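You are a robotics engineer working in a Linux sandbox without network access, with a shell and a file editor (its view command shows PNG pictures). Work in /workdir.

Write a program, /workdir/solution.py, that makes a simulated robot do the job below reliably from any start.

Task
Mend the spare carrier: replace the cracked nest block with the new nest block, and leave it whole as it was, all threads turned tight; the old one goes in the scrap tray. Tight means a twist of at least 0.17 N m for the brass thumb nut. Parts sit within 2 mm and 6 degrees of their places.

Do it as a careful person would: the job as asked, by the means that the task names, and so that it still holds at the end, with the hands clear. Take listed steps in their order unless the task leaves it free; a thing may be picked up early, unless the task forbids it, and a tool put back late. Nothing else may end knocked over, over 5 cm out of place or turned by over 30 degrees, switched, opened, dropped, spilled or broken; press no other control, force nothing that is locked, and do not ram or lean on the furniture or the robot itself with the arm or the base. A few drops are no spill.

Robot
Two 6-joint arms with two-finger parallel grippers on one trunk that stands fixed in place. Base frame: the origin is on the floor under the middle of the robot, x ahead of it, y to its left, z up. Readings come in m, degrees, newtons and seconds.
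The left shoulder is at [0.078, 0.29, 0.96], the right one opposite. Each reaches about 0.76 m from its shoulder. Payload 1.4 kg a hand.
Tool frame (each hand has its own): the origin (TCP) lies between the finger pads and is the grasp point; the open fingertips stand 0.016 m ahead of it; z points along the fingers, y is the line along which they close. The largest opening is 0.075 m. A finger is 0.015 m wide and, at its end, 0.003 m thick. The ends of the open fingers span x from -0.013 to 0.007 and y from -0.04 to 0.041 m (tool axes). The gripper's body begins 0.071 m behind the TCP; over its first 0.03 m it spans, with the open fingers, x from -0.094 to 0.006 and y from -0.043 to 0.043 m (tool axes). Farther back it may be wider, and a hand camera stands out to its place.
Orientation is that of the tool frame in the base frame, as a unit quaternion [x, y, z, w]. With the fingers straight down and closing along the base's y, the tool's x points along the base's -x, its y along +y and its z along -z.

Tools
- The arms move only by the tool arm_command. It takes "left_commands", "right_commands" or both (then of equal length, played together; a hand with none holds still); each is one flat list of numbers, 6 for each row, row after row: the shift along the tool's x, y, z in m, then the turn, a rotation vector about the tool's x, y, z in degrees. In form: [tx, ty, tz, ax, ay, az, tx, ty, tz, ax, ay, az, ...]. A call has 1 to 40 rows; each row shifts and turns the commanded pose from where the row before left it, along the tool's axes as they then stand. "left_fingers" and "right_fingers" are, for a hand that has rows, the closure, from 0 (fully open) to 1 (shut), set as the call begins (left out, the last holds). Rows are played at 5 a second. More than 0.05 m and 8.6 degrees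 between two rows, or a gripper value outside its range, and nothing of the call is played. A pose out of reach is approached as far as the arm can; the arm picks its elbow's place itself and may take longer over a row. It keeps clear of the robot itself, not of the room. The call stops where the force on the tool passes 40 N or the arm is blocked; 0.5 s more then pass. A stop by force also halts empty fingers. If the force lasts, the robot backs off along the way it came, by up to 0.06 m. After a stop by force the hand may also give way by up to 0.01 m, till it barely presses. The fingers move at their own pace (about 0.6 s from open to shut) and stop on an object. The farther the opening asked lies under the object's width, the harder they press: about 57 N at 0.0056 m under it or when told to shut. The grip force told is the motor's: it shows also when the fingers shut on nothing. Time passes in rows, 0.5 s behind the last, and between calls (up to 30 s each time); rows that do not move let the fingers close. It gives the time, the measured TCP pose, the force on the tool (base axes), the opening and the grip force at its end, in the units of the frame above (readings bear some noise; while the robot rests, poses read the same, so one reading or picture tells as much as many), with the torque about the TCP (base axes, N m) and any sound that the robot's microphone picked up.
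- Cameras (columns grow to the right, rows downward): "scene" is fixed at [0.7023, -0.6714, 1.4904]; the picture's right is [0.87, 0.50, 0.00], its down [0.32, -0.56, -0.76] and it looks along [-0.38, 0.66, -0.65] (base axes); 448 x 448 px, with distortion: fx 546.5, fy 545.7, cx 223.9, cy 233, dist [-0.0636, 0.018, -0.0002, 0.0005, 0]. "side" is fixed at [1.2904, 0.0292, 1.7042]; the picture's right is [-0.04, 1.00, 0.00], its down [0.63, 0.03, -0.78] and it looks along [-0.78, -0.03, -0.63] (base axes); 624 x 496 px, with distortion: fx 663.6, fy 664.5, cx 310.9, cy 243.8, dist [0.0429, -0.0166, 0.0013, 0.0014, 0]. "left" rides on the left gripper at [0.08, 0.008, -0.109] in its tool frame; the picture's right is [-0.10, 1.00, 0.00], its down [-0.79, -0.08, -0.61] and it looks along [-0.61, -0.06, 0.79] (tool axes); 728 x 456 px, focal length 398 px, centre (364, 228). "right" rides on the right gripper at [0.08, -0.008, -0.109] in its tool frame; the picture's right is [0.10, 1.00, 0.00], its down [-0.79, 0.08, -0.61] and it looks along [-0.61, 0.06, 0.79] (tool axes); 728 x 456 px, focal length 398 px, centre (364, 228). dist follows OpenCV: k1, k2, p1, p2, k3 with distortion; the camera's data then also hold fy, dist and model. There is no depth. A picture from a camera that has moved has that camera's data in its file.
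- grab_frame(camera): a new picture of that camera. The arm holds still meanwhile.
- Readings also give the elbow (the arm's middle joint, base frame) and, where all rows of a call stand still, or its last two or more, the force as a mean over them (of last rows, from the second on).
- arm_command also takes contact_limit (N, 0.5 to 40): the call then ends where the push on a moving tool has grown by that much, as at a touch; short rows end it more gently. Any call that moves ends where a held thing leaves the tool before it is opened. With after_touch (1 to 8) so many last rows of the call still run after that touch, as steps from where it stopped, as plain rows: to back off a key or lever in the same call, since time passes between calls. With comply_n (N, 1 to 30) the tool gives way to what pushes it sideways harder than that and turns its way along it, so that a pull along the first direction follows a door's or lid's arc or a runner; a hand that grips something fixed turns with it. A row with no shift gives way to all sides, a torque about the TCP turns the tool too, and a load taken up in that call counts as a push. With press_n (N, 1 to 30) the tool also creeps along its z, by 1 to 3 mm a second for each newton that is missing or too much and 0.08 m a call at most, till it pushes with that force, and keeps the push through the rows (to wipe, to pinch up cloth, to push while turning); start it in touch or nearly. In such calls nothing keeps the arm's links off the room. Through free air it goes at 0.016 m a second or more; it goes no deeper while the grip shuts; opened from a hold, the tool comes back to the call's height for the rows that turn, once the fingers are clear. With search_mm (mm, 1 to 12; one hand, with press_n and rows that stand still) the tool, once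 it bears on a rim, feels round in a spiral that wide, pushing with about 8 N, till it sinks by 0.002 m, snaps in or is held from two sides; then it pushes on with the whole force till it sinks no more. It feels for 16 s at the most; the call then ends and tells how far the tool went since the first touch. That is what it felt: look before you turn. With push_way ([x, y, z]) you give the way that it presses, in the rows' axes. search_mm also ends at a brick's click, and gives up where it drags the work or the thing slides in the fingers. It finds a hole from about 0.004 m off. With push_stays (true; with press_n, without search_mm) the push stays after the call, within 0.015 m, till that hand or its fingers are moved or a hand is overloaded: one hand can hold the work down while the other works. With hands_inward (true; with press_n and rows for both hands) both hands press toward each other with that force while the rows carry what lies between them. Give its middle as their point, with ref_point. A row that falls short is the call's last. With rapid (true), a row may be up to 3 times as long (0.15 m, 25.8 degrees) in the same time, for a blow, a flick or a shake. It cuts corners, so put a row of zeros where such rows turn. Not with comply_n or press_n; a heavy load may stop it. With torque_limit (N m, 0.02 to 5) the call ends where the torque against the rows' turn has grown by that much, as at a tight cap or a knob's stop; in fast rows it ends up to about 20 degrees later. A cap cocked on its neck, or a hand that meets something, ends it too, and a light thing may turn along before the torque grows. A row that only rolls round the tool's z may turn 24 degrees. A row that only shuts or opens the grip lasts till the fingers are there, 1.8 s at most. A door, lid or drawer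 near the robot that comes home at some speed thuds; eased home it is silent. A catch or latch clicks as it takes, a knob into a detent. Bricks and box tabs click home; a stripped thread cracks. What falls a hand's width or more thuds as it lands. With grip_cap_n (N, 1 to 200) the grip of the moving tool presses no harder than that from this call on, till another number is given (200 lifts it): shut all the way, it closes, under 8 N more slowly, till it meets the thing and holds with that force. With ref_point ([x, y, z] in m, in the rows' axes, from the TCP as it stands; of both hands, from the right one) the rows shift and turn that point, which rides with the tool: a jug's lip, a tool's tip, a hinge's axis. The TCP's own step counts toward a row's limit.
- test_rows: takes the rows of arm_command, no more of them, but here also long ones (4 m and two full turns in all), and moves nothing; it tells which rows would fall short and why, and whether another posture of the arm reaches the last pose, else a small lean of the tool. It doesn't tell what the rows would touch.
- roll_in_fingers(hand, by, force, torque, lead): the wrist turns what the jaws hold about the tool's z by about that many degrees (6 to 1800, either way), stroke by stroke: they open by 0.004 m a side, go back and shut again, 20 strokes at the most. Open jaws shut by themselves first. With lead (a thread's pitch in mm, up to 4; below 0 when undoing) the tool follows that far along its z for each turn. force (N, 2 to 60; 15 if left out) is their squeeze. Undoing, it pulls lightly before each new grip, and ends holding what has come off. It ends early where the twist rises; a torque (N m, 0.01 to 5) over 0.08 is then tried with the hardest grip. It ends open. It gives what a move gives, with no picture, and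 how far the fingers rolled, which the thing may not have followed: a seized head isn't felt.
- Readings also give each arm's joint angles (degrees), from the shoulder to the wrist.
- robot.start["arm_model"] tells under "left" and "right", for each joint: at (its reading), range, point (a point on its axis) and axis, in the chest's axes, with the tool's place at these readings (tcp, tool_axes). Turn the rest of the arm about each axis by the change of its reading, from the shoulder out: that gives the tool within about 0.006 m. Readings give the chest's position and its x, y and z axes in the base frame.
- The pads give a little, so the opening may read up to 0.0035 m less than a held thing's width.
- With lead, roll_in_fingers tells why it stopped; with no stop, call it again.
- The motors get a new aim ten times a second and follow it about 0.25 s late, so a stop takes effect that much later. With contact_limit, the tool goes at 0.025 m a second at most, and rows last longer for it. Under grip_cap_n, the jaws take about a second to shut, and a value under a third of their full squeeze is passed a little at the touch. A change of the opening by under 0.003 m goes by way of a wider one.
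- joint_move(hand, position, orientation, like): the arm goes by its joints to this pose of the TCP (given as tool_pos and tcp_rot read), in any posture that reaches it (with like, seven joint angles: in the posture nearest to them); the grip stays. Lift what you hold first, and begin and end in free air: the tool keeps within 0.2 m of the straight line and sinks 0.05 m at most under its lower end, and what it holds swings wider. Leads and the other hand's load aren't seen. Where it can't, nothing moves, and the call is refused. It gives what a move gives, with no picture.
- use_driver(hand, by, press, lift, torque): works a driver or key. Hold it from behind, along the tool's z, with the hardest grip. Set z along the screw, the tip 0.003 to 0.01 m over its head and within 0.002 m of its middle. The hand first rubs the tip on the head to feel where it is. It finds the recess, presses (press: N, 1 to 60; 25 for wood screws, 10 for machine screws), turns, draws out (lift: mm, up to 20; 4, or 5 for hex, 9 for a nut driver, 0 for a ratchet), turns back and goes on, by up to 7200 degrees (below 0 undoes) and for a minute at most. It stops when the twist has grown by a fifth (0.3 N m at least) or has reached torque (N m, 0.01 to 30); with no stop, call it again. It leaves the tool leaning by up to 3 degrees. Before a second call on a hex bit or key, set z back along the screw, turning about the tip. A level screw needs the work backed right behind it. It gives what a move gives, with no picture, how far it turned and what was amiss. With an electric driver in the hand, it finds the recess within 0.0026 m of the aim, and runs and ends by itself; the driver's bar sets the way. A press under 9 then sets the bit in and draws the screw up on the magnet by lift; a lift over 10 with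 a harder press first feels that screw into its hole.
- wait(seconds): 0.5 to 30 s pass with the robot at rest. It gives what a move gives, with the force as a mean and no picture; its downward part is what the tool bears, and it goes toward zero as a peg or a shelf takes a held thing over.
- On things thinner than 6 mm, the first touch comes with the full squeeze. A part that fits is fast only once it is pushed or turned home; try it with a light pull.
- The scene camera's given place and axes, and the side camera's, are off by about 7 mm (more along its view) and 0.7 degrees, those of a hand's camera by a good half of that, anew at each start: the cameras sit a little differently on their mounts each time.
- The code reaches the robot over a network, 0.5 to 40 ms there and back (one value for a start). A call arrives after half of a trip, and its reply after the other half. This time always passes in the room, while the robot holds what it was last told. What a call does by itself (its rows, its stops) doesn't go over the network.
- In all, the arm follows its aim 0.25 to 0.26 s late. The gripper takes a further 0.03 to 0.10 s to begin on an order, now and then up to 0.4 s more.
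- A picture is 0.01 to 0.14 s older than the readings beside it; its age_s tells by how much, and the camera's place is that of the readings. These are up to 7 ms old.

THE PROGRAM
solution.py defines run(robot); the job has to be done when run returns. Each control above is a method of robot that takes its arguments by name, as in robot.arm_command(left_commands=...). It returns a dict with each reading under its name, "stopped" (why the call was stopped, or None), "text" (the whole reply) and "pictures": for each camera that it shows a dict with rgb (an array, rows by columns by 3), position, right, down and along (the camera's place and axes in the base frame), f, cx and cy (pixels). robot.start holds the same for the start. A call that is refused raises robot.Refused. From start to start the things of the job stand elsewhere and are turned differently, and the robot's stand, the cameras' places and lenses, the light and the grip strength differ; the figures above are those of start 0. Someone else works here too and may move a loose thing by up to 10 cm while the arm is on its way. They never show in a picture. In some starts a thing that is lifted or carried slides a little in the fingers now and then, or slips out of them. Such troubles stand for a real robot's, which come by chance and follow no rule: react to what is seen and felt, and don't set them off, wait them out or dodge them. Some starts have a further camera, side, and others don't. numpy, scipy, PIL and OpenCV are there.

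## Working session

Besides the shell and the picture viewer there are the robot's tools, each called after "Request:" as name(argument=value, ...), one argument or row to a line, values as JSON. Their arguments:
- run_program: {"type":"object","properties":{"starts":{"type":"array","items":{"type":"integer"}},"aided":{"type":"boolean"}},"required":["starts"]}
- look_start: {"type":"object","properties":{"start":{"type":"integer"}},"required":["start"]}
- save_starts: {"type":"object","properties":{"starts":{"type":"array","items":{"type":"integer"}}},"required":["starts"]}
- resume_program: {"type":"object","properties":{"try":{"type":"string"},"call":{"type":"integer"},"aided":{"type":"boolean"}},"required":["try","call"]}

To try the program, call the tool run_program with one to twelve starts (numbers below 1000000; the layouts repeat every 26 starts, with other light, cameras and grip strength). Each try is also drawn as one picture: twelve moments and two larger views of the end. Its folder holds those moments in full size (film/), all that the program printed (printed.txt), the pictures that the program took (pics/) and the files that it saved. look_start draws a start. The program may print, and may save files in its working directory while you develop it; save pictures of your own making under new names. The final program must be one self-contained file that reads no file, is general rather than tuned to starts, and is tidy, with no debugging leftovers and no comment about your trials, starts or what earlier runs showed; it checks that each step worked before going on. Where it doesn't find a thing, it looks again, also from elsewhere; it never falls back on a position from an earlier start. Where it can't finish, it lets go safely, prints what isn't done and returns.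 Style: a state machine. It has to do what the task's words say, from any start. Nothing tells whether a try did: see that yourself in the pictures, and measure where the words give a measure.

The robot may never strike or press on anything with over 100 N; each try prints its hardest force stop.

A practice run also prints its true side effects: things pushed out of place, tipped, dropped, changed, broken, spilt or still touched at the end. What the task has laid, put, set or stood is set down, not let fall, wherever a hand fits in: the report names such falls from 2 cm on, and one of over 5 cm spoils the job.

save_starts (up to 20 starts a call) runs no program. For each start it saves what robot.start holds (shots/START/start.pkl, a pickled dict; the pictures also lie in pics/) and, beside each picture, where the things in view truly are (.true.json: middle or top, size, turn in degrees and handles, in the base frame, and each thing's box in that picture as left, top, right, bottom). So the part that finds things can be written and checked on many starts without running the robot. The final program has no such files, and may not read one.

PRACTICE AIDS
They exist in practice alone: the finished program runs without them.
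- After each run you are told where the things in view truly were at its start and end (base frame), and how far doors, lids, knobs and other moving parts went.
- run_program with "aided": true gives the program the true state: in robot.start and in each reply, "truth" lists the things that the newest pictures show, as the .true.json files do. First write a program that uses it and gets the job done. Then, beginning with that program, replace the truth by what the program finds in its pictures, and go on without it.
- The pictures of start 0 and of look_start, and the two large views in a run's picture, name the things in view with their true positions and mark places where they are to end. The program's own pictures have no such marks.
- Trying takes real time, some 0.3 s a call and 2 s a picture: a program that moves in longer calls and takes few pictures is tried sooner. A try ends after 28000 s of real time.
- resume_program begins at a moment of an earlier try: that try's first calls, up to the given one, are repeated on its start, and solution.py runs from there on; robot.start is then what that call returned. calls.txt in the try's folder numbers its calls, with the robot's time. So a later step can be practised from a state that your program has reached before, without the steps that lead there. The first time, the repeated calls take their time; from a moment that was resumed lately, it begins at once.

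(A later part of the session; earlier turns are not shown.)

Request:
run_program(
  starts=[104,105,107,108,110,111,112,114,115,116,117,118],
  aided=true,
)

```text
start 104: the program ran to its end; ended at 781 s after 548 calls; force stops 0; side effects: none; picture: runs/028_start104/film.png
truly, at the start (base frame, m): new nest block middle [0.453, 0.225, 0.819], turned 176.0 degrees; strap clamp middle [0.468, 0.062, 0.838], turned -90.0 degrees; strap clamp middle [0.468, -0.042, 0.838], turned -90.0 degrees; brass thumb nut middle [0.468, 0.062, 0.851], turned -90.0 degrees; brass thumb nut middle [0.468, -0.042, 0.851], turned -90.0 degrees; cracked nest block middle [0.468, 0.01, 0.836], turned -90.0 degrees; scrap tray top [0.468, -0.2, 0.804], turned -90.0 degrees; spare part tray middle [0.458, 0.194, 0.804], turned -94.0 degrees; spare carrier middle [0.468, 0.01, 0.828], turned -90.0 degrees; scrap tray middle [0.468, -0.2, 0.816], turned -90.0 degrees; emergency stop button middle [0.66, 0.228, 0.881], slid to 0.0 (shut 0.0, open 0.007); feed button middle [0.644, 0.295, 0.855], slid to -0.0 (shut 0.0, open 0.003); return button middle [0.644, 0.348, 0.855], slid to -0.0 (shut 0.0, open 0.003); green pass box middle [0.68, 0.125, 0.817], turned -88.0 degrees; timer dial middle [0.644, -0.08, 0.859], turned to -60.0 degrees (shut -60.0, open 60.0)
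truly, at the end (base frame, m): new nest block middle [0.465, 0.01, 0.836], turned -91.0 degrees; strap clamp middle [0.465, 0.062, 0.838], turned -90.0 degrees; strap clamp middle [0.466, -0.043, 0.838], turned -91.0 degrees; brass thumb nut middle [0.466, 0.062, 0.851], turned -116.0 degrees; brass thumb nut middle [0.465, -0.042, 0.851], turned -118.0 degrees; cracked nest block middle [0.464, -0.204, 0.818], turned -91.0 degrees; scrap tray top [0.468, -0.2, 0.804], turned -90.0 degrees; spare part tray middle [0.458, 0.194, 0.804], turned -94.0 degrees; scrap tray middle [0.468, -0.2, 0.816], turned -90.0 degrees; store button middle [0.642, 0.478, 0.843], slid to -0.0 (shut 0.0, open 0.003); test button middle [0.642, 0.445, 0.843], slid to -0.0 (shut 0.0, open 0.003); trim dial middle [0.65, 0.532, 0.849], turned to 0.0 degrees (shut -90.0, open 90.0); return button middle [0.644, 0.348, 0.855], slid to -0.0 (shut 0.0, open 0.003)
truly, parts that move: emergency stop button slides from 0 (shut) to 7 (open) mm: 0 at the start, 0 to 0 on the way, 0 at the end; feed button slides from 0 (shut) to 3 (open) mm: -0 at the start, -0 to -0 on the way, -0 at the end; return button slides from 0 (shut) to 3 (open) mm: -0 at the start, -0 to -0 on the way, -0 at the end; timer dial turns from -60 (shut) to 60 (open) degrees: -60 at the start, -60 to -60 on the way, -60 at the end; store button slides from 0 (shut) to 3 (open) mm: -0 at the start, -0 to -0 on the way, -0 at the end; test button slides from 0 (shut) to 3 (open) mm: -0 at the start, -0 to -0 on the way, -0 at the end; trim dial turns from -90 (shut) to 90 (open) degrees: 0 at the start, 0 to 0 on the way, 0 at the end; start button slides from 0 (shut) to 3 (open) mm: -0 at the start, -0 to -0 on the way,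 -0 at the end
tighten: the left arm stopped short: out of reach
The carrier is mended.

start 105: the program ran to its end; ended at 393 s after 272 calls; force stops 0; side effects: none; picture: runs/028_start105/film.png
truly, at the start (base frame, m): new nest block middle [0.364, 0.239, 0.819], turned 179.0 degrees; strap clamp middle [0.368, 0.112, 0.838], turned -90.0 degrees; strap clamp middle [0.368, 0.008, 0.838], turned -90.0 degrees; brass thumb nut middle [0.368, 0.112, 0.851], turned -90.0 degrees; brass thumb nut middle [0.368, 0.008, 0.851], turned -90.0 degrees; cracked nest block middle [0.368, 0.06, 0.836], turned -90.0 degrees; scrap tray top [0.368, -0.15, 0.804], turned -90.0 degrees; scrap tray middle [0.368, -0.15, 0.816], turned -90.0 degrees; spare carrier middle [0.368, 0.06, 0.828], turned -90.0 degrees; spare part tray middle [0.382, 0.284, 0.804], turned -91.0 degrees; emergency stop button middle [0.56, 0.278, 0.881], slid to 0.0 (shut 0.0, open 0.007); timer dial middle [0.544, -0.03, 0.859], turned to -60.0 degrees (shut -60.0, open 60.0); start button middle [0.542, -0.125, 0.853], slid to -0.0 (shut 0.0, open 0.003); feed button middle [0.544, 0.345, 0.855], slid to -0.0 (shut 0.0, open 0.003); green pass box middle [0.58, 0.175, 0.817], turned -88.0 degrees; return button middle [0.544, 0.398, 0.855], slid to -0.0 (shut 0.0, open 0.003)
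truly, at the end (base frame, m): new nest block middle [0.364, 0.239, 0.819], turned 179.0 degrees; strap clamp middle [0.366, 0.111, 0.828], turned -1.0 degrees; strap clamp middle [0.367, 0.008, 0.828], turned -179.0 degrees; brass thumb nut middle [0.366, 0.112, 0.856], turned 65.0 degrees; brass thumb nut middle [0.367, 0.008, 0.856], turned -6.0 degrees; cracked nest block middle [0.366, -0.152, 0.818], turned -90.0 degrees; scrap tray top [0.368, -0.15, 0.804], turned -90.0 degrees; spare part tray middle [0.382, 0.284, 0.804], turned -91.0 degrees; return button middle [0.544, 0.398, 0.855], slid to -0.0 (shut 0.0, open 0.003); feed button middle [0.544, 0.345, 0.855], slid to -0.0 (shut 0.0, open 0.003); emergency stop button middle [0.56, 0.278, 0.881], slid to 0.0 (shut 0.0, open 0.007); scrap tray middle [0.368, -0.15, 0.816], turned -90.0 degrees
truly, parts that move: emergency stop button slides from 0 (shut) to 7 (open) mm: 0 at the start, 0 to 0 on the way, 0 at the end; timer dial turns from -60 (shut) to 60 (open) degrees: -60 at the start, -60 to -60 on the way, -60 at the end; start button slides from 0 (shut) to 3 (open) mm: -0 at the start, -0 to -0 on the way, -0 at the end; feed button slides from 0 (shut) to 3 (open) mm: -0 at the start, -0 to -0 on the way, -0 at the end; return button slides from 0 (shut) to 3 (open) mm: -0 at the start, -0 to -0 on the way, -0 at the end; test button slides from 0 (shut) to 3 (open) mm: -0 at the start, -0 to -0 on the way, -0 at the end; store button slides from 0 (shut) to 3 (open) mm: -0 at the start, -0 to -0 on the way, -0 at the end; nest switch turns from 0 (shut) to 90 (open) degrees: 0 at the start, 0 to 0 on the way, 0 at the end
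scrap: the cracked block is not seen in the scrap tray
pick: the brown block is not to be seen
pick: the brown block is not to be seen
pick: the brown block is not to be seen
Not done: put it in the scrap tray; seat the new block; clamp it and tighten the nuts.

start 107: the program ran to its end; ended at 745 s after 540 calls; force stops 0; side effects: none; picture: runs/028_start107/film.png
truly, at the start (base frame, m): new nest block middle [0.375, 0.133, 0.814], turned -93.0 degrees; strap clamp middle [0.468, -0.038, 0.838], turned -90.0 degrees; strap clamp middle [0.468, -0.142, 0.838], turned -90.0 degrees; brass thumb nut middle [0.468, -0.038, 0.851], turned -90.0 degrees; brass thumb nut middle [0.468, -0.142, 0.851], turned -90.0 degrees; cracked nest block middle [0.468, -0.09, 0.836], turned -90.0 degrees; scrap tray top [0.468, -0.3, 0.804], turned -90.0 degrees; scrap tray middle [0.468, -0.3, 0.816], turned -90.0 degrees; spare carrier middle [0.468, -0.09, 0.828], turned -90.0 degrees; spare part tray middle [0.468, 0.115, 0.804], turned -90.0 degrees; start button middle [0.642, -0.275, 0.853], slid to -0.0 (shut 0.0, open 0.003); timer dial middle [0.644, -0.18, 0.859], turned to -60.0 degrees (shut -60.0, open 60.0); return button middle [0.644, 0.248, 0.855], slid to -0.0 (shut 0.0, open 0.003); test button middle [0.642, 0.345, 0.843], slid to -0.0 (shut 0.0, open 0.003); store button middle [0.642, 0.378, 0.843], slid to -0.0 (shut 0.0, open 0.003); feed button middle [0.644, 0.195, 0.855], slid to -0.0 (shut 0.0, open 0.003)
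truly, at the end (base frame, m): new nest block middle [0.464, -0.092, 0.836], turned -91.0 degrees; strap clamp middle [0.464, -0.039, 0.838], turned -91.0 degrees; strap clamp middle [0.461, -0.144, 0.838], turned -91.0 degrees; brass thumb nut middle [0.464, -0.04, 0.851], turned -117.0 degrees; brass thumb nut middle [0.462, -0.144, 0.851], turned -113.0 degrees; cracked nest block middle [0.456, -0.297, 0.818], turned -90.0 degrees; scrap tray top [0.468, -0.3, 0.804], turned -90.0 degrees; scrap tray middle [0.468, -0.3, 0.816], turned -90.0 degrees; trim dial middle [0.65, 0.432, 0.849], turned to 0.0 degrees (shut -90.0, open 90.0); store button middle [0.642, 0.378, 0.843], slid to -0.0 (shut 0.0, open 0.003); test button middle [0.642, 0.345, 0.843], slid to -0.0 (shut 0.0, open 0.003)
truly, parts that move: start button slides from 0 (shut) to 3 (open) mm: -0 at the start, -0 to -0 on the way, -0 at the end; timer dial turns from -60 (shut) to 60 (open) degrees: -60 at the start, -60 to -60 on the way, -60 at the end; return button slides from 0 (shut) to 3 (open) mm: -0 at the start, -0 to -0 on the way, -0 at the end; test button slides from 0 (shut) to 3 (open) mm: -0 at the start, -0 to -0 on the way, -0 at the end; store button slides from 0 (shut) to 3 (open) mm: -0 at the start, -0 to -0 on the way, -0 at the end; feed button slides from 0 (shut) to 3 (open) mm: -0 at the start, -0 to -0 on the way, -0 at the end; trim dial turns from -90 (shut) to 90 (open) degrees: 0 at the start, 0 to 0 on the way, 0 at the end; curing box lid turns from 0 (shut) to 105 (open) degrees: -0 at the start, -0 to -0 on the way, -0 at the end
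The carrier is mended.

start 108: the program ran to its end; ended at 701 s after 502 calls; force stops 0; side effects: none; picture: runs/028_start108/film.png
truly, at the start (base frame, m): new nest block middle [0.4, 0.224, 0.819], turned -106.0 degrees; strap clamp middle [0.418, 0.062, 0.838], turned -90.0 degrees; strap clamp middle [0.418, -0.042, 0.838], turned -90.0 degrees; brass thumb nut middle [0.418, 0.062, 0.851], turned -90.0 degrees; brass thumb nut middle [0.418, -0.042, 0.851], turned -90.0 degrees; cracked nest block middle [0.418, 0.01, 0.836], turned -90.0 degrees; scrap tray top [0.418, -0.2, 0.804], turned -90.0 degrees; spare carrier middle [0.418, 0.01, 0.828], turned -90.0 degrees; spare part tray middle [0.396, 0.225, 0.804], turned -106.0 degrees; scrap tray middle [0.418, -0.2, 0.816], turned -90.0 degrees; emergency stop button middle [0.61, 0.228, 0.881], slid to 0.0 (shut 0.0, open 0.007); timer dial middle [0.594, -0.08, 0.859], turned to -60.0 degrees (shut -60.0, open 60.0); feed button middle [0.594, 0.295, 0.855], slid to -0.0 (shut 0.0, open 0.003); green pass box middle [0.63, 0.125, 0.817], turned -88.0 degrees; red reject box middle [0.634, 0.025, 0.817], turned -93.0 degrees
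truly, at the end (base frame, m): new nest block middle [0.414, 0.009, 0.836], turned -91.0 degrees; strap clamp middle [0.414, 0.062, 0.838], turned -92.0 degrees; strap clamp middle [0.413, -0.044, 0.838], turned -91.0 degrees; brass thumb nut middle [0.415, 0.061, 0.851], turned -115.0 degrees; brass thumb nut middle [0.413, -0.043, 0.851], turned -115.0 degrees; cracked nest block middle [0.412, -0.204, 0.818], turned -91.0 degrees; scrap tray top [0.418, -0.2, 0.804], turned -90.0 degrees; spare part tray middle [0.396, 0.225, 0.804], turned -106.0 degrees; scrap tray middle [0.418, -0.2, 0.816], turned -90.0 degrees; store button middle [0.592, 0.478, 0.843], slid to -0.0 (shut 0.0, open 0.003); test button middle [0.592, 0.445, 0.843], slid to -0.0 (shut 0.0, open 0.003); trim dial middle [0.6, 0.532, 0.849], turned to 0.0 degrees (shut -90.0, open 90.0); return button middle [0.594, 0.348, 0.855], slid to -0.0 (shut 0.0, open 0.003); feed button middle [0.594, 0.295, 0.855], slid to -0.0 (shut 0.0, open 0.003); nest switch middle [0.645, 0.35, 0.861], turned to 0.0 degrees (shut 0.0, open 90.0)
truly, parts that move: emergency stop button slides from 0 (shut) to 7 (open) mm: 0 at the start, 0 to 0 on the way, 0 at the end; timer dial turns from -60 (shut) to 60 (open) degrees: -60 at the start, -60 to -60 on the way, -60 at the end; feed button slides from 0 (shut) to 3 (open) mm: -0 at the start, -0 to -0 on the way, -0 at the end; store button slides from 0 (shut) to 3 (open) mm: -0 at the start, -0 to -0 on the way, -0 at the end; test button slides from 0 (shut) to 3 (open) mm: -0 at the start, -0 to -0 on the way, -0 at the end; trim dial turns from -90 (shut) to 90 (open) degrees: 0 at the start, 0 to 0 on the way, 0 at the end; return button slides from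 0 (shut) to 3 (open) mm: -0 at the start, -0 to -0 on the way, -0 at the end; nest switch turns from 0 (shut) to 90 (open) degrees: 0 at the start, 0 to 0 on the way, 0 at the end
The carrier is mended.

start 110: the program ran to its end; ended at 743 s after 529 calls; force stops 0; side effects: none; picture: runs/028_start110/film.png
truly, at the start (base frame, m): new nest block middle [0.447, 0.356, 0.819], turned -100.0 degrees; strap clamp middle [0.468, 0.162, 0.838], turned -90.0 degrees; strap clamp middle [0.468, 0.058, 0.838], turned -90.0 degrees; brass thumb nut middle [0.468, 0.162, 0.851], turned -90.0 degrees; brass thumb nut middle [0.468, 0.058, 0.851], turned -90.0 degrees; cracked nest block middle [0.468, 0.11, 0.836], turned -90.0 degrees; scrap tray top [0.468, -0.1, 0.804], turned -90.0 degrees; scrap tray middle [0.468, -0.1, 0.816], turned -90.0 degrees; spare part tray middle [0.443, 0.357, 0.804], turned -100.0 degrees; spare carrier middle [0.468, 0.11, 0.828], turned -90.0 degrees; start button middle [0.642, -0.075, 0.853], slid to -0.0 (shut 0.0, open 0.003); emergency stop button middle [0.66, 0.328, 0.881], slid to 0.0 (shut 0.0, open 0.007); timer dial middle [0.644, 0.02, 0.859], turned to -60.0 degrees (shut -60.0, open 60.0); feed button middle [0.644, 0.395, 0.855], slid to -0.0 (shut 0.0, open 0.003); curing box cord middle [0.771, -0.152, 0.823]; curing box middle [0.715, -0.025, 0.828], turned -90.0 degrees
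truly, at the end (base frame, m): new nest block middle [0.464, 0.112, 0.836], turned -89.0 degrees; strap clamp middle [0.464, 0.164, 0.838], turned -88.0 degrees; strap clamp middle [0.466, 0.059, 0.838], turned -89.0 degrees; brass thumb nut middle [0.463, 0.163, 0.851], turned -113.0 degrees; brass thumb nut middle [0.465, 0.059, 0.851], turned -110.0 degrees; cracked nest block middle [0.463, -0.08, 0.818], turned -135.0 degrees; scrap tray top [0.468, -0.1, 0.804], turned -90.0 degrees; spare part tray middle [0.443, 0.357, 0.804], turned -100.0 degrees; feed button middle [0.644, 0.395, 0.855], slid to -0.0 (shut 0.0, open 0.003)
truly, parts that move: start button slides from 0 (shut) to 3 (open) mm: -0 at the start, -0 to -0 on the way, -0 at the end; emergency stop button slides from 0 (shut) to 7 (open) mm: 0 at the start, 0 to 0 on the way, 0 at the end; timer dial turns from -60 (shut) to 60 (open) degrees: -60 at the start, -60 to -60 on the way, -60 at the end; feed button slides from 0 (shut) to 3 (open) mm: -0 at the start, -0 to -0 on the way, -0 at the end; test button slides from 0 (shut) to 3 (open) mm: -0 at the start, -0 to -0 on the way, -0 at the end; store button slides from 0 (shut) to 3 (open) mm: -0 at the start, -0 to -0 on the way, -0 at the end; main switch turns from 0 (shut) to 90 (open) degrees: 90 at the start, 90 to 90 on the way, 90 at the end; curing box lid turns from 0 (shut) to 105 (open) degrees: -0 at the start, -0 to -0 on the way, -0 at the end
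The carrier is mended.

start 111: the program ran to its end; ended at 817 s after 613 calls; force stops 0; side effects: none; picture: runs/028_start111/film.png
truly, at the start (base frame, m): new nest block middle [0.501, 0.25, 0.819], turned -124.0 degrees; strap clamp middle [0.468, 0.062, 0.838], turned -90.0 degrees; strap clamp middle [0.468, -0.042, 0.838], turned -90.0 degrees; brass thumb nut middle [0.468, 0.062, 0.851], turned -90.0 degrees; brass thumb nut middle [0.468, -0.042, 0.851], turned -90.0 degrees; cracked nest block middle [0.468, 0.01, 0.836], turned -90.0 degrees; scrap tray top [0.468, -0.2, 0.804], turned -90.0 degrees; spare carrier middle [0.468, 0.01, 0.828], turned -90.0 degrees; scrap tray middle [0.468, -0.2, 0.816], turned -90.0 degrees; spare part tray middle [0.498, 0.253, 0.804], turned -124.0 degrees; timer dial middle [0.644, -0.08, 0.859], turned to -60.0 degrees (shut -60.0, open 60.0); start button middle [0.642, -0.175, 0.853], slid to -0.0 (shut 0.0, open 0.003); emergency stop button middle [0.66, 0.228, 0.881], slid to 0.0 (shut 0.0, open 0.007)
truly, at the end (base frame, m): new nest block middle [0.467, 0.011, 0.836], turned -90.0 degrees; strap clamp middle [0.467, 0.063, 0.838], turned -88.0 degrees; strap clamp middle [0.467, -0.043, 0.838], turned -91.0 degrees; brass thumb nut middle [0.466, 0.062, 0.851], turned -118.0 degrees; brass thumb nut middle [0.467, -0.042, 0.851], turned -117.0 degrees; cracked nest block middle [0.464, -0.2, 0.818], turned -90.0 degrees; scrap tray top [0.468, -0.2, 0.804], turned -90.0 degrees; spare part tray middle [0.498, 0.253, 0.804], turned -124.0 degrees; scrap tray middle [0.468, -0.2, 0.816], turned -90.0 degrees; return button middle [0.644, 0.348, 0.855], slid to -0.0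 (shut 0.0, open 0.003)
truly, parts that move: timer dial turns from -60 (shut) to 60 (open) degrees: -60 at the start, -60 to -60 on the way, -60 at the end; start button slides from 0 (shut) to 3 (open) mm: -0 at the start, -0 to -0 on the way, -0 at the end; emergency stop button slides from 0 (shut) to 7 (open) mm: 0 at the start, 0 to 0 on the way, 0 at the end; test button slides from 0 (shut) to 3 (open) mm: -0 at the start, -0 to -0 on the way, -0 at the end; store button slides from 0 (shut) to 3 (open) mm: -0 at the start, -0 to -0 on the way, -0 at the end; return button slides from 0 (shut) to 3 (open) mm: -0 at the start, -0 to -0 on the way, -0 at the end; trim dial turns from -90 (shut) to 90 (open) degrees: 0 at the start, 0 to 0 on the way, 0 at the end; feed button slides from 0 (shut) to 3 (open) mm: -0 at the start, -0 to -0 on the way, -0 at the end
The carrier is mended.

start 112: the program ran to its end; ended at 784 s after 564 calls; force stops 0; side effects: none; picture: runs/028_start112/film.png
truly, at the start (base frame, m): new nest block middle [0.409, 0.156, 0.819], turned -53.0 degrees; strap clamp middle [0.368, 0.012, 0.838], turned -90.0 degrees; strap clamp middle [0.368, -0.092, 0.838], turned -90.0 degrees; brass thumb nut middle [0.368, 0.012, 0.851], turned -90.0 degrees; brass thumb nut middle [0.368, -0.092, 0.851], turned -90.0 degrees; cracked nest block middle [0.368, -0.04, 0.836], turned -90.0 degrees; scrap tray top [0.368, -0.25, 0.804], turned -90.0 degrees; scrap tray middle [0.368, -0.25, 0.816], turned -90.0 degrees; spare carrier middle [0.368, -0.04, 0.828], turned -90.0 degrees; store button middle [0.542, 0.428, 0.843], slid to -0.0 (shut 0.0, open 0.003); test button middle [0.542, 0.395, 0.843],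 slid to -0.0 (shut 0.0, open 0.003); start button middle [0.542, -0.225, 0.853], slid to -0.0 (shut 0.0, open 0.003); timer dial middle [0.544, -0.13, 0.859], turned to -60.0 degrees (shut -60.0, open 60.0); trim dial middle [0.55, 0.482, 0.849], turned to 0.0 degrees (shut -90.0, open 90.0); return button middle [0.544, 0.298, 0.855], slid to -0.0 (shut 0.0, open 0.003); feed button middle [0.544, 0.245, 0.855], slid to -0.0 (shut 0.0, open 0.003)
truly, at the end (base frame, m): new nest block middle [0.367, -0.041, 0.836], turned -90.0 degrees; strap clamp middle [0.366, 0.012, 0.838], turned -93.0 degrees; strap clamp middle [0.367, -0.093, 0.838], turned -92.0 degrees; brass thumb nut middle [0.367, 0.012, 0.851], turned -112.0 degrees; brass thumb nut middle [0.366, -0.092, 0.851], turned -116.0 degrees; cracked nest block middle [0.364, -0.251, 0.818], turned -90.0 degrees; scrap tray top [0.368, -0.25, 0.804], turned -90.0 degrees; scrap tray middle [0.368, -0.25, 0.816], turned -90.0 degrees; return button middle [0.544, 0.298, 0.855], slid to -0.0 (shut 0.0, open 0.003); feed button middle [0.544, 0.245, 0.855], slid to -0.0 (shut 0.0, open 0.003); spare part tray middle [0.406, 0.153, 0.804], turned -53.0 degrees; start button middle [0.542, -0.225, 0.853], slid to -0.0 (shut 0.0, open 0.003); emergency stop button middle [0.56, 0.178, 0.881], slid to 0.0 (shut 0.0, open 0.007)
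truly, parts that move: store button slides from 0 (shut) to 3 (open) mm: -0 at the start, -0 to -0 on the way, -0 at the end; test button slides from 0 (shut) to 3 (open) mm: -0 at the start, -0 to -0 on the way, -0 at the end; start button slides from 0 (shut) to 3 (open) mm: -0 at the start, -0 to -0 on the way, -0 at the end; timer dial turns from -60 (shut) to 60 (open) degrees: -60 at the start, -60 to -60 on the way, -60 at the end; trim dial turns from -90 (shut) to 90 (open) degrees: 0 at the start, 0 to 0 on the way, 0 at the end; return button slides from 0 (shut) to 3 (open) mm: -0 at the start, -0 to -0 on the way, -0 at the end; feed button slides from 0 (shut) to 3 (open) mm: -0 at the start, -0 to -0 on the way, -0 at the end; nest switch turns from 0 (shut) to 90 (open) degrees: 0 at the start, 0 to 0 on the way, 0 at the end
tighten: the right arm stopped short: out of reach
The carrier is mended.

start 114: the program ran to its end; ended at 699 s after 473 calls; force stops 0; side effects: none; picture: runs/028_start114/film.png
truly, at the start (base frame, m): new nest block middle [0.458, 0.142, 0.819], turned -59.0 degrees; strap clamp middle [0.418, -0.038, 0.838], turned -90.0 degrees; strap clamp middle [0.418, -0.142, 0.838], turned -90.0 degrees; brass thumb nut middle [0.418, -0.038, 0.851], turned -90.0 degrees; brass thumb nut middle [0.418, -0.142, 0.851], turned -90.0 degrees; cracked nest block middle [0.418, -0.09, 0.836], turned -90.0 degrees; scrap tray top [0.418, -0.3, 0.804], turned -90.0 degrees; spare carrier middle [0.418, -0.09, 0.828], turned -90.0 degrees; scrap tray middle [0.418, -0.3, 0.816], turned -90.0 degrees; spare part tray middle [0.455, 0.14, 0.804], turned -59.0 degrees; return button middle [0.594, 0.248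, 0.855], slid to -0.0 (shut 0.0, open 0.003); test button middle [0.592, 0.345, 0.843], slid to -0.0 (shut 0.0, open 0.003); store button middle [0.592, 0.378, 0.843], slid to -0.0 (shut 0.0, open 0.003); feed button middle [0.594, 0.195, 0.855], slid to -0.0 (shut 0.0, open 0.003); timer dial middle [0.594, -0.18, 0.859], turned to -60.0 degrees (shut -60.0, open 60.0); trim dial middle [0.6, 0.432, 0.849], turned to 0.0 degrees (shut -90.0, open 90.0)
truly, at the end (base frame, m): new nest block middle [0.41, -0.093, 0.836], turned -94.0 degrees; strap clamp middle [0.412, -0.041, 0.838], turned -93.0 degrees; strap clamp middle [0.407, -0.145, 0.838], turned -94.0 degrees; brass thumb nut middle [0.412, -0.041, 0.851], turned -115.0 degrees; brass thumb nut middle [0.407, -0.145, 0.851], turned -119.0 degrees; cracked nest block middle [0.417, -0.3, 0.818], turned -90.0 degrees; scrap tray top [0.418, -0.3, 0.804], turned -90.0 degrees; scrap tray middle [0.418, -0.3, 0.816], turned -90.0 degrees; trim dial middle [0.6, 0.432, 0.849], turned to 0.0 degrees (shut -90.0, open 90.0); store button middle [0.592, 0.378, 0.843], slid to -0.0 (shut 0.0, open 0.003); test button middle [0.592, 0.345, 0.843], slid to -0.0 (shut 0.0, open 0.003); start button middle [0.592, -0.275, 0.853], slid to -0.0 (shut 0.0, open 0.003); sensor module middle [0.62, 0.523, 0.819], turned -89.0 degrees; spare part tray middle [0.455, 0.14, 0.804], turned -59.0 degrees; return button middle [0.594, 0.248, 0.855], slid to -0.0 (shut 0.0, open 0.003)
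truly, parts that move: return button slides from 0 (shut) to 3 (open) mm: -0 at the start, -0 to -0 on the way, -0 at the end; test button slides from 0 (shut) to 3 (open) mm: -0 at the start, -0 to -0 on the way, -0 at the end; store button slides from 0 (shut) to 3 (open) mm: -0 at the start, -0 to -0 on the way, -0 at the end; feed button slides from 0 (shut) to 3 (open) mm: -0 at the start, -0 to -0 on the way, -0 at the end; timer dial turns from -60 (shut) to 60 (open) degrees: -60 at the start, -60 to -60 on the way, -60 at the end; trim dial turns from -90 (shut) to 90 (open) degrees: 0 at the start, 0 to 0 on the way, 0 at the end; start button slides from 0 (shut) to 3 (open) mm: -0 at the start, -0 to -0 on the way, -0 at the end; emergency stop button slides from 0 (shut) to 7 (open) mm: 0 at the start, 0 to 0 on the way, 0 at the end
The carrier is mended.

start 115: the program ran to its end; ended at 744 s after 520 calls; force stops 0; side effects: none; picture: runs/028_start115/film.png
truly, at the start (base frame, m): new nest block middle [0.51, 0.178, 0.819], turned -106.0 degrees; strap clamp middle [0.468, 0.012, 0.838], turned -90.0 degrees; strap clamp middle [0.468, -0.092, 0.838], turned -90.0 degrees; brass thumb nut middle [0.468, 0.012, 0.851], turned -90.0 degrees; brass thumb nut middle [0.468, -0.092, 0.851], turned -90.0 degrees; cracked nest block middle [0.468, -0.04, 0.836], turned -90.0 degrees; scrap tray top [0.468, -0.25, 0.804], turned -90.0 degrees; spare carrier middle [0.468, -0.04, 0.828], turned -90.0 degrees; scrap tray middle [0.468, -0.25, 0.816], turned -90.0 degrees; spare part tray middle [0.506, 0.179, 0.804], turned -106.0 degrees; timer dial middle [0.644, -0.13, 0.859], turned to -60.0 degrees (shut -60.0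, open 60.0); start button middle [0.642, -0.225, 0.853], slid to -0.0 (shut 0.0, open 0.003); emergency stop button middle [0.66, 0.178, 0.881], slid to 0.0 (shut 0.0, open 0.007); feed button middle [0.644, 0.245, 0.855], slid to -0.0 (shut 0.0, open 0.003)
truly, at the end (base frame, m): new nest block middle [0.463, -0.04, 0.836], turned -90.0 degrees; strap clamp middle [0.464, 0.013, 0.838], turned -90.0 degrees; strap clamp middle [0.463, -0.093, 0.838], turned -91.0 degrees; brass thumb nut middle [0.464, 0.012, 0.851], turned -115.0 degrees; brass thumb nut middle [0.463, -0.092, 0.851], turned -116.0 degrees; cracked nest block middle [0.46, -0.251, 0.818], turned -90.0 degrees; scrap tray top [0.468, -0.25, 0.804], turned -90.0 degrees; scrap tray middle [0.468, -0.25, 0.816], turned -90.0 degrees; store button middle [0.642, 0.428, 0.843], slid to -0.0 (shut 0.0, open 0.003); trim dial middle [0.65, 0.482, 0.849], turned to 0.0 degrees (shut -90.0, open 90.0); test button middle [0.642, 0.395, 0.843], slid to -0.0 (shut 0.0, open 0.003); spare part tray middle [0.506, 0.179, 0.804], turned -106.0 degrees
truly, parts that move: timer dial turns from -60 (shut) to 60 (open) degrees: -60 at the start, -60 to -60 on the way, -60 at the end; start button slides from 0 (shut) to 3 (open) mm: -0 at the start, -0 to -0 on the way, -0 at the end; emergency stop button slides from 0 (shut) to 7 (open) mm: 0 at the start, 0 to 0 on the way, 0 at the end; feed button slides from 0 (shut) to 3 (open) mm: -0 at the start, -0 to -0 on the way, -0 at the end; store button slides from 0 (shut) to 3 (open) mm: -0 at the start, -0 to -0 on the way, -0 at the end; trim dial turns from -90 (shut) to 90 (open) degrees: 0 at the start, 0 to 0 on the way, 0 at the end; test button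 slides from 0 (shut) to 3 (open) mm: -0 at the start, -0 to -0 on the way, -0 at the end; return button slides from 0 (shut) to 3 (open) mm: -0 at the start, -0 to -0 on the way, -0 at the end
The carrier is mended.

start 116: the program ran to its end; ended at 743 s after 533 calls; force stops 0; side effects: none; picture: runs/028_start116/film.png
truly, at the start (base frame, m): new nest block middle [0.39, 0.258, 0.819], turned -68.0 degrees; strap clamp middle [0.418, 0.062, 0.838], turned -90.0 degrees; strap clamp middle [0.418, -0.042, 0.838], turned -90.0 degrees; brass thumb nut middle [0.418, 0.062, 0.851], turned -90.0 degrees; brass thumb nut middle [0.418, -0.042, 0.851], turned -90.0 degrees; cracked nest block middle [0.418, 0.01, 0.836], turned -90.0 degrees; scrap tray top [0.418, -0.2, 0.804], turned -90.0 degrees; spare part tray middle [0.393, 0.239, 0.804], turned -104.0 degrees; spare carrier middle [0.418, 0.01, 0.828], turned -90.0 degrees; scrap tray middle [0.418, -0.2, 0.816], turned -90.0 degrees; emergency stop button middle [0.61, 0.228, 0.881], slid to 0.0 (shut 0.0, open 0.007); feed button middle [0.594, 0.295, 0.855], slid to -0.0 (shut 0.0, open 0.003); timer dial middle [0.594, -0.08, 0.859], turned to -60.0 degrees (shut -60.0, open 60.0); start button middle [0.592, -0.175, 0.853], slid to -0.0 (shut 0.0, open 0.003); green pass box middle [0.63, 0.125, 0.817], turned -88.0 degrees; return button middle [0.594, 0.348, 0.855], slid to -0.0 (shut 0.0, open 0.003)
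truly, at the end (base frame, m): new nest block middle [0.399, 0.0, 0.836], turned -92.0 degrees; strap clamp middle [0.4, 0.053, 0.838], turned -90.0 degrees; strap clamp middle [0.398, -0.052, 0.838], turned -92.0 degrees; brass thumb nut middle [0.4, 0.052, 0.851], turned -119.0 degrees; brass thumb nut middle [0.398, -0.052, 0.851], turned -117.0 degrees; cracked nest block middle [0.416, -0.202, 0.818], turned -90.0 degrees; scrap tray top [0.418, -0.2, 0.804], turned -90.0 degrees; spare part tray middle [0.393, 0.239, 0.804], turned -104.0 degrees; scrap tray middle [0.418, -0.2, 0.816], turned -90.0 degrees; return button middle [0.594, 0.348, 0.855], slid to -0.0 (shut 0.0, open 0.003); feed button middle [0.594, 0.295, 0.855], slid to -0.0 (shut 0.0, open 0.003); nest switch middle [0.645, 0.35, 0.861], turned to 0.0 degrees (shut 0.0, open 90.0)
truly, parts that move: emergency stop button slides from 0 (shut) to 7 (open) mm: 0 at the start, 0 to 0 on the way, 0 at the end; feed button slides from 0 (shut) to 3 (open) mm: -0 at the start, -0 to -0 on the way, -0 at the end; timer dial turns from -60 (shut) to 60 (open) degrees: -60 at the start, -60 to -60 on the way, -60 at the end; start button slides from 0 (shut) to 3 (open) mm: -0 at the start, -0 to -0 on the way, -0 at the end; return button slides from 0 (shut) to 3 (open) mm: -0 at the start, -0 to -0 on the way, -0 at the end; store button slides from 0 (shut) to 3 (open) mm: -0 at the start, -0 to -0 on the way, -0 at the end; test button slides from 0 (shut) to 3 (open) mm: -0 at the start, -0 to -0 on the way, -0 at the end; nest switch turns from 0 (shut) to 90 (open) degrees: 0 at the start, 0 to 0 on the way, 0 at the end
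swing_out: the carrier is not where it was last seen
The carrier is mended.

start 117: the program ran to its end; ended at 755 s after 547 calls; force stops 0; side effects: none; picture: runs/028_start117/film.png
truly, at the start (base frame, m): new nest block middle [0.433, 0.077, 0.819], turned -92.0 degrees; strap clamp middle [0.468, -0.038, 0.838], turned -90.0 degrees; strap clamp middle [0.468, -0.142, 0.838], turned -90.0 degrees; brass thumb nut middle [0.468, -0.038, 0.851], turned -90.0 degrees; brass thumb nut middle [0.468, -0.142, 0.851], turned -90.0 degrees; cracked nest block middle [0.468, -0.09, 0.836], turned -90.0 degrees; scrap tray top [0.468, -0.3, 0.804], turned -90.0 degrees; spare carrier middle [0.468, -0.09, 0.828], turned -90.0 degrees; scrap tray middle [0.468, -0.3, 0.816], turned -90.0 degrees; spare part tray middle [0.468, 0.09, 0.804], turned -103.0 degrees; return button middle [0.644, 0.248, 0.855], slid to -0.0 (shut 0.0, open 0.003); test button middle [0.642, 0.345, 0.843], slid to -0.0 (shut 0.0, open 0.003); store button middle [0.642, 0.378, 0.843], slid to -0.0 (shut 0.0, open 0.003); feed button middle [0.644, 0.195, 0.855], slid to -0.0 (shut 0.0, open 0.003); timer dial middle [0.644, -0.18, 0.859], turned to -60.0 degrees (shut -60.0, open 60.0); start button middle [0.642, -0.275, 0.853], slid to -0.0 (shut 0.0, open 0.003)
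truly, at the end (base frame, m): new nest block middle [0.465, -0.091, 0.836], turned -92.0 degrees; strap clamp middle [0.466, -0.038, 0.838], turned -91.0 degrees; strap clamp middle [0.464, -0.144, 0.838], turned -94.0 degrees; brass thumb nut middle [0.466, -0.039, 0.851], turned -118.0 degrees; brass thumb nut middle [0.464, -0.143, 0.851], turned -116.0 degrees; cracked nest block middle [0.465, -0.299, 0.818], turned -91.0 degrees; scrap tray top [0.468, -0.3, 0.804], turned -90.0 degrees; scrap tray middle [0.468, -0.3, 0.816], turned -90.0 degrees
truly, parts that move: return button slides from 0 (shut) to 3 (open) mm: -0 at the start, -0 to -0 on the way, -0 at the end; test button slides from 0 (shut) to 3 (open) mm: -0 at the start, -0 to -0 on the way, -0 at the end; store button slides from 0 (shut) to 3 (open) mm: -0 at the start, -0 to -0 on the way, -0 at the end; feed button slides from 0 (shut) to 3 (open) mm: -0 at the start, -0 to -0 on the way, -0 at the end; timer dial turns from -60 (shut) to 60 (open) degrees: -60 at the start, -60 to -60 on the way, -60 at the end; start button slides from 0 (shut) to 3 (open) mm: -0 at the start, -0 to -0 on the way, -0 at the end; emergency stop button slides from 0 (shut) to 7 (open) mm: 0 at the start, 0 to 0 on the way, 0 at the end; trim dial turns from -90 (shut) to 90 (open) degrees: 0 at the start, 0 to 0 on the way, 0 at the end
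The carrier is mended.

start 118: the program ran to its end; ended at 724 s after 496 calls; force stops 0; side effects: none; picture: runs/028_start118/film.png
truly, at the start (base frame, m): new nest block middle [0.452, 0.301, 0.819], turned -75.0 degrees; strap clamp middle [0.418, 0.162, 0.838], turned -90.0 degrees; strap clamp middle [0.418, 0.058, 0.838], turned -90.0 degrees; brass thumb nut middle [0.418, 0.162, 0.851], turned -90.0 degrees; brass thumb nut middle [0.418, 0.058, 0.851], turned -90.0 degrees; cracked nest block middle [0.418, 0.11, 0.836], turned -90.0 degrees; scrap tray top [0.418, -0.1, 0.804], turned -90.0 degrees; scrap tray middle [0.418, -0.1, 0.816], turned -90.0 degrees; spare part tray middle [0.448, 0.3, 0.804], turned -75.0 degrees; spare carrier middle [0.418, 0.11, 0.828], turned -90.0 degrees; start button middle [0.592, -0.075, 0.853], slid to -0.0 (shut 0.0, open 0.003); emergency stop button middle [0.61, 0.328, 0.881], slid to 0.0 (shut 0.0, open 0.007); curing box cord middle [0.721, -0.152, 0.823]; feed button middle [0.594, 0.395, 0.855], slid to -0.0 (shut 0.0, open 0.003); timer dial middle [0.594, 0.02, 0.859], turned to -60.0 degrees (shut -60.0, open 60.0); green pass box middle [0.63, 0.225, 0.817], turned -88.0 degrees
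truly, at the end (base frame, m): new nest block middle [0.412, 0.113, 0.836], turned -88.0 degrees; strap clamp middle [0.409, 0.165, 0.838], turned -89.0 degrees; strap clamp middle [0.414, 0.06, 0.838], turned -91.0 degrees; brass thumb nut middle [0.41, 0.164, 0.851], turned -114.0 degrees; brass thumb nut middle [0.414, 0.061, 0.851], turned -111.0 degrees; cracked nest block middle [0.418, -0.1, 0.818], turned -90.0 degrees; scrap tray top [0.418, -0.1, 0.804], turned -90.0 degrees; spare part tray middle [0.448, 0.3, 0.804], turned -75.0 degrees; feed button middle [0.594, 0.395, 0.855], slid to -0.0 (shut 0.0, open 0.003); emergency stop button middle [0.61, 0.328, 0.881], slid to 0.0 (shut 0.0, open 0.007); spare carrier middle [0.412, 0.112, 0.828], turned -88.0 degrees
truly, parts that move: start button slides from 0 (shut) to 3 (open) mm: -0 at the start, -0 to -0 on the way, -0 at the end; emergency stop button slides from 0 (shut) to 7 (open) mm: 0 at the start, 0 to 0 on the way, 0 at the end; feed button slides from 0 (shut) to 3 (open) mm: -0 at the start, -0 to -0 on the way, -0 at the end; timer dial turns from -60 (shut) to 60 (open) degrees: -60 at the start, -60 to -60 on the way, -60 at the end; test button slides from 0 (shut) to 3 (open) mm: -0 at the start, -0 to -0 on the way, -0 at the end; store button slides from 0 (shut) to 3 (open) mm: -0 at the start, -0 to -0 on the way, -0 at the end; trim dial turns from -90 (shut) to 90 (open) degrees: 0 at the start, 0 to 0 on the way, 0 at the end; curing box lid turns from 0 (shut) to 105 (open) degrees: -0 at the start, -0 to -0 on the way, -0 at the end
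swing_in: the carrier is not where it was last seen
The carrier is mended.
```

```bash
cd /workdir; grep -n "STOP\|!!\|NOTE" runs/028_*/log.txt | grep -v "is mended" | sed 's/runs.028_start//; s/clock.*\(left\|right\) hand out of reach, approached as far as the arm can//' | cut -c1-220; echo; grep -n "" runs/028_start105/log.txt | tail -32 | cut -c1-200
```

```text
104/log.txt:272:   STOP call 365 None | : row 1 (row 1: the arm can't take that pose from this posture; short by 0.0 m and 3.0 degrees) right_opening: 0.0572 right_finger_force: 0.1
104/log.txt:273:!! tighten: the left arm stopped short: out of reach
105/log.txt:149:!! scrap: the cracked block is not seen in the scrap tray
105/log.txt:156:!! pick: the brown block is not to be seen
105/log.txt:165:!! pick: the brown block is not to be seen
105/log.txt:174:!! pick: the brown block is not to be seen
105/log.txt:176:!! Not done: put it in the scrap tray; seat the new block; clamp it and tighten the nuts.
112/log.txt:365:   STOP call 520 None | : row 1 (row 1: the arm can't take that pose from this posture; short by 0.0 m and 3.0 degrees)
112/log.txt:366:!! tighten: the right arm stopped short: out of reach
116/log.txt:130:!! swing_out: the carrier is not where it was last seen
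118/log.txt:278:!! swing_in: the carrier is not where it was last seen

146:   [209] held rel [   9.5 -212.7   18.6   -0.4    0.2   -1.4] in hand [   8.9   -0.    27.    -0.4 -151.7    0.2] TRUE [0.379, -0.152, 0.857] -91.0 tilt 0
147:   [209] tray_near [ 364.9 -143.4  800. ] 0.7
148:   [216] block_near brown None TRUE [0.366, -0.152, 0.818] -90.0 tilt 0
149:!! scrap: the cracked block is not seen in the scrap tray
150:== pick end -1 brown call 216 clock 305 real 487
151:   [217] tray_near [ 379.  -144.2  800. ] -0.1
152:   [218] block_near brown [ 381.4 -146.9  807.8] rel [  13.5 -214.2  -14.2    0.    -1.    -2.2] TRUE [0.366, -0.152, 0.818] -90.0 tilt 0
153:   [221] block_near brown None TRUE [0.366, -0.152, 0.818] -90.0 tilt 0
154:   [223] block_near brown [ 377.  -145.8  800.8] rel [   9.1 -213.   -21.2    0.3   -0.3   -2.3] TRUE [0.366, -0.152, 0.818] -90.0 tilt 0
155:   [225] block_near brown None TRUE [0.366, -0.152, 0.818] -90.0 tilt 0
156:!! pick: the brown block is not to be seen
157:== pick end -1 brown call 241 clock 339 real 540
158:   [242] tray_near [ 379.1 -144.2  800. ] -0.2
159:   [243] block_near brown [ 376.9 -145.6  800.6] rel [   9.  -212.8  -21.4    0.7   -0.4   -2.3] TRUE [0.366, -0.152, 0.818] -90.0 tilt 0
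160:   [245] block_near brown None TRUE [0.366, -0.152, 0.818] -90.0 tilt 0
161:   [247] block_near brown [ 376.9 -145.7  800.8] rel [   9.1 -212.9  -21.2    0.5   -0.3   -2.3] TRUE [0.366, -0.152, 0.818] -90.0 tilt 0
162:   [249] block_near brown None TRUE [0.366, -0.152, 0.818] -90.0 tilt 0
163:   [253] block_near brown [ 374.8 -147.   803.5] rel [   6.9 -214.1  -18.5   -0.2   -0.2   -1. ] TRUE [0.366, -0.152, 0.818] -90.0 tilt 0
164:   [256] block_near brown None TRUE [0.366, -0.152, 0.818] -90.0 tilt 0
165:!! pick: the brown block is not to be seen
166:== pick end -1 brown call 256 clock 364 real 574
167:   [257] tray_near [ 379.1 -144.2  800. ] -0.2
168:   [258] block_near brown [ 376.8 -145.3  800.7] rel [   8.9 -212.5  -21.3    1.6   -0.1   -2.9] TRUE [0.366, -0.152, 0.818] -90.0 tilt 0
169:   [260] block_near brown None TRUE [0.366, -0.152, 0.818] -90.0 tilt 0
170:   [262] block_near brown [ 376.8 -145.6  800.6] rel [   9.  -212.8  -21.4    0.6   -0.3   -2.4] TRUE [0.366, -0.152, 0.818] -90.0 tilt 0
171:   [264] block_near brown None TRUE [0.366, -0.152, 0.818] -90.0 tilt 0
172:   [268] block_near brown [ 374.7 -146.7  803.6] rel [   6.8 -213.9  -18.4   -0.1   -0.1   -0.8] TRUE [0.366, -0.152, 0.818] -90.0 tilt 0
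173:   [271] block_near brown None TRUE [0.366, -0.152, 0.818] -90.0 tilt 0
174:!! pick: the brown block is not to be seen
175:== pick end -1 brown call 271 clock 390 real 607
176:!! Not done: put it in the scrap tray; seat the new block; clamp it and tighten the nuts.
177:== end call 272 clock 393 real 609
```

```bash
cd /workdir; ls runs/028_start105/pics | tail -45 | tr '\n' ' '; cat dev/grid.py; sed -n 1,40p dev/dbg.py
```

```text
254_right.png 256_scene.json 256_scene.png 258_right.json 258_right.png 262_left.json 262_left.png 264_left.json 264_left.png 266_left.json 266_left.png 271_right.json 271_right.png 273_right.json 273_right.png 275_right.json 275_right.png 276_scene.json 276_scene.png 277_scene.json 277_scene.png 279_right.json 279_right.png 281_scene.json 281_scene.png 283_right.json 283_right.png 287_left.json 287_left.png 290_right.json 290_right.png 291_scene.json 291_scene.png 292_scene.json 292_scene.png 294_right.json 294_right.png 296_scene.json 296_scene.png 298_right.json 298_right.png 302_left.json 302_left.png 305_right.json 305_right.png import sys,cv2,numpy as np,os
# grid.py ncols scale [crop x0,y0,x1,y1 | -] files...
n=int(sys.argv[1]); sc=float(sys.argv[2]); crop=sys.argv[3]
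ims=[]
for f in sys.argv[4:]:
    im=cv2.imread(f)
    if crop!='-':
        x0,y0,x1,y1=map(int,crop.split(',')); im=im[y0:y1,x0:x1]
    im=cv2.resize(im,None,fx=sc,fy=sc,interpolation=cv2.INTER_CUBIC if sc>1 else cv2.INTER_AREA)
    cv2.putText(im,os.path.basename(f)[:-4],(5,16),0,0.5,(0,255,255),1); ims.append(im)
H=max(i.shape[0] for i in ims);W=max(i.shape[1] for i in ims)
rows=(len(ims)+n-1)//n
M=np.zeros((rows*H,n*W,3),np.uint8)
for k,i in enumerate(ims): M[k//n*H:k//n*H+i.shape[0],k%n*W:k%n*W+i.shape[1]]=i
cv2.imwrite('/workdir/dev/m.png',M)
import sys,pickle
sys.path.append('/workdir/dev')
import numpy as np, cv2
np.set_printoptions(suppress=True,linewidth=200,precision=2)
def draw(view,things,s=1.5,name=None):
    from core import apply,inv
    im=cv2.resize(view.rgb[...,::-1],None,fx=s,fy=s,interpolation=cv2.INTER_CUBIC)
    cols=[(0,255,0),(255,0,255),(0,0,255),(255,255,0),(255,128,0),(0,255,255),(255,255,255)]
    for i,(sh,P) in enumerate(things):
        ok=view.unhidden(sh,P,[t for j,t in enumerate(things) if j!=i]); px=view.project(apply(inv(view.pose)@P,sh.points)); ok&=view.free[view.cells(px)]>0
        for p in px[ok]: cv2.circle(im,tuple(np.round(((p+.5)*s-.5)*16).astype(int).tolist()),12,cols[i%7],-1,cv2.LINE_AA,4)
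    if name: cv2.imwrite(name,im)
    return im
def mm(v): return (np.r_[v[:3]*1e3,np.degrees(v[3:])]).round(1)
import time,os
class Count:
    """counts the calls, logs them"""
    def __init__(s,robot,n=0): s.r=robot; s.n=n; s.start=robot.start; s.Refused=robot.Refused; s.t0=time.time()
    def __getattr__(s,name):
        f=getattr(s.r,name)
        def g(**k):
            s.n+=1; return f(**k)
        return g
    def __reduce__(s): return (int,(s.n,))
def checkpoint(w,tag):
    v=getattr(w,'v',None); w.v=None
    pickle.dump(w,open(tag+'.pkl','wb')); w.v=v; print('CHECKPOINT',tag,'call',w.robot.n,'real',round(time.time()-w.robot.t0))
def restore(robot,path):
    w=pickle.load(open(path,'rb')); w.robot=Count(robot,w.robot)
    for a in w.arms.values(): a.robot=w.robot
    return w
```

```bash
cd /workdir/runs/028_start105; ls pics/*.png | tail -40 | xargs -n1 basename | tr '\n' ' '; sed -n 210,226p calls.txt; python3 ../../dev/grid.py 2 0.8 - pics/298_right.png pics/294_right.png pics/305_right.png pics/296_scene.png
```

```text
200_right.png 203_right.png 205_right.png 209_right.png 212_right.png 214_right.png 217_right.png 219_right.png 225_right.png 226_scene.png 229_right.png 233_right.png 237_right.png 242_right.png 249_right.png 250_scene.png 251_scene.png 254_right.png 256_scene.png 258_right.png 262_left.png 264_left.png 266_left.png 271_right.png 273_right.png 275_right.png 276_scene.png 277_scene.png 279_right.png 281_scene.png 283_right.png 287_left.png 290_right.png 291_scene.png 292_scene.png 294_right.png 296_scene.png 298_right.png 302_left.png 305_right.png 210 299.0 s arm_command
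211 300.3 s arm_command
212 301.2 s arm_command
213 302.2 s arm_command
214 303.6 s arm_command
215 305.3 s arm_command
216 305.3 s grab_frame
217 306.0 s grab_frame
218 306.4 s grab_frame
219 308.0 s arm_command
220 309.5 s arm_command
221 309.6 s grab_frame
222 313.2 s arm_command
223 313.2 s grab_frame
224 316.8 s arm_command
225 316.8 s grab_frame
226 320.4 s arm_command
```

View /workdir/dev/m.png

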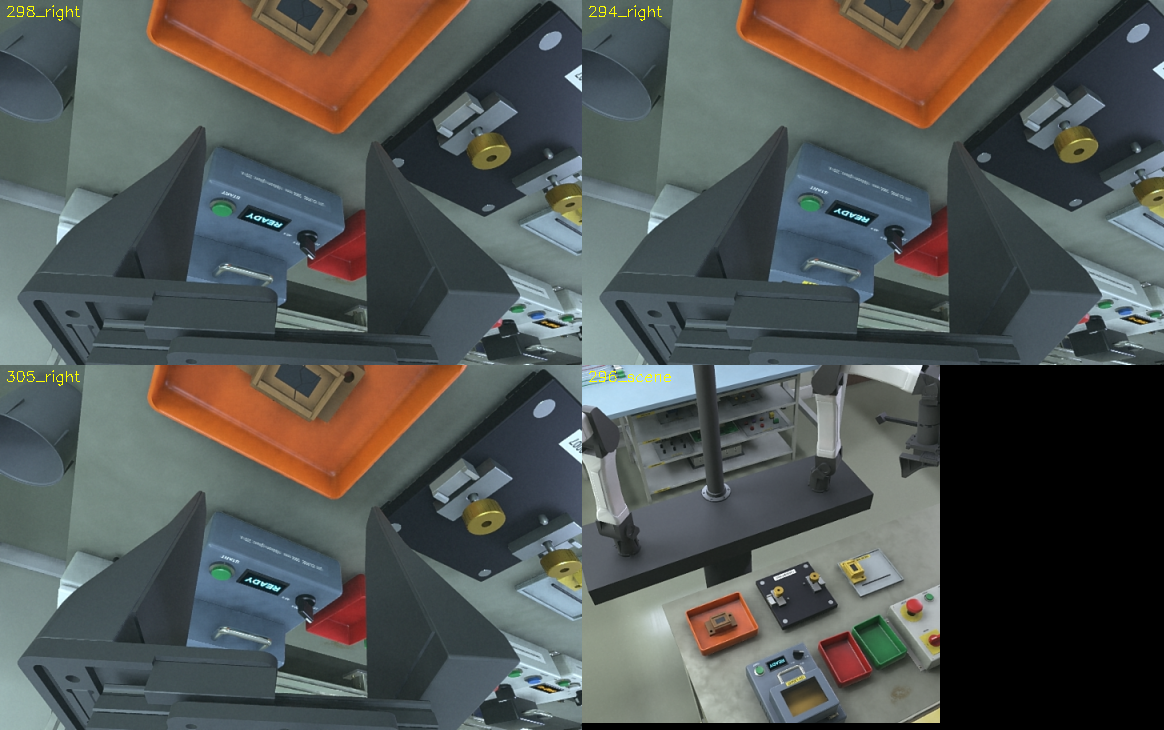

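```bash
cd /workdir/runs/028_start105; python3 ../../dev/grid.py 2 0.8 - pics/249_right.png v0007.jpg ../028_start104/$(cd ../028_start104; ls b0*.jpg | head -1) ../028_start104/$(cd ../028_start104; ls b0*.jpg | sed -n 3p); ls ../028_start104/b0*
```

```text
../028_start104/b0225.jpg
../028_start104/b0226.jpg
../028_start104/b0230.jpg
../028_start104/b0233.jpg
../028_start104/b0235.jpg
../028_start104/b0260.jpg
../028_start104/b0546.jpg
```

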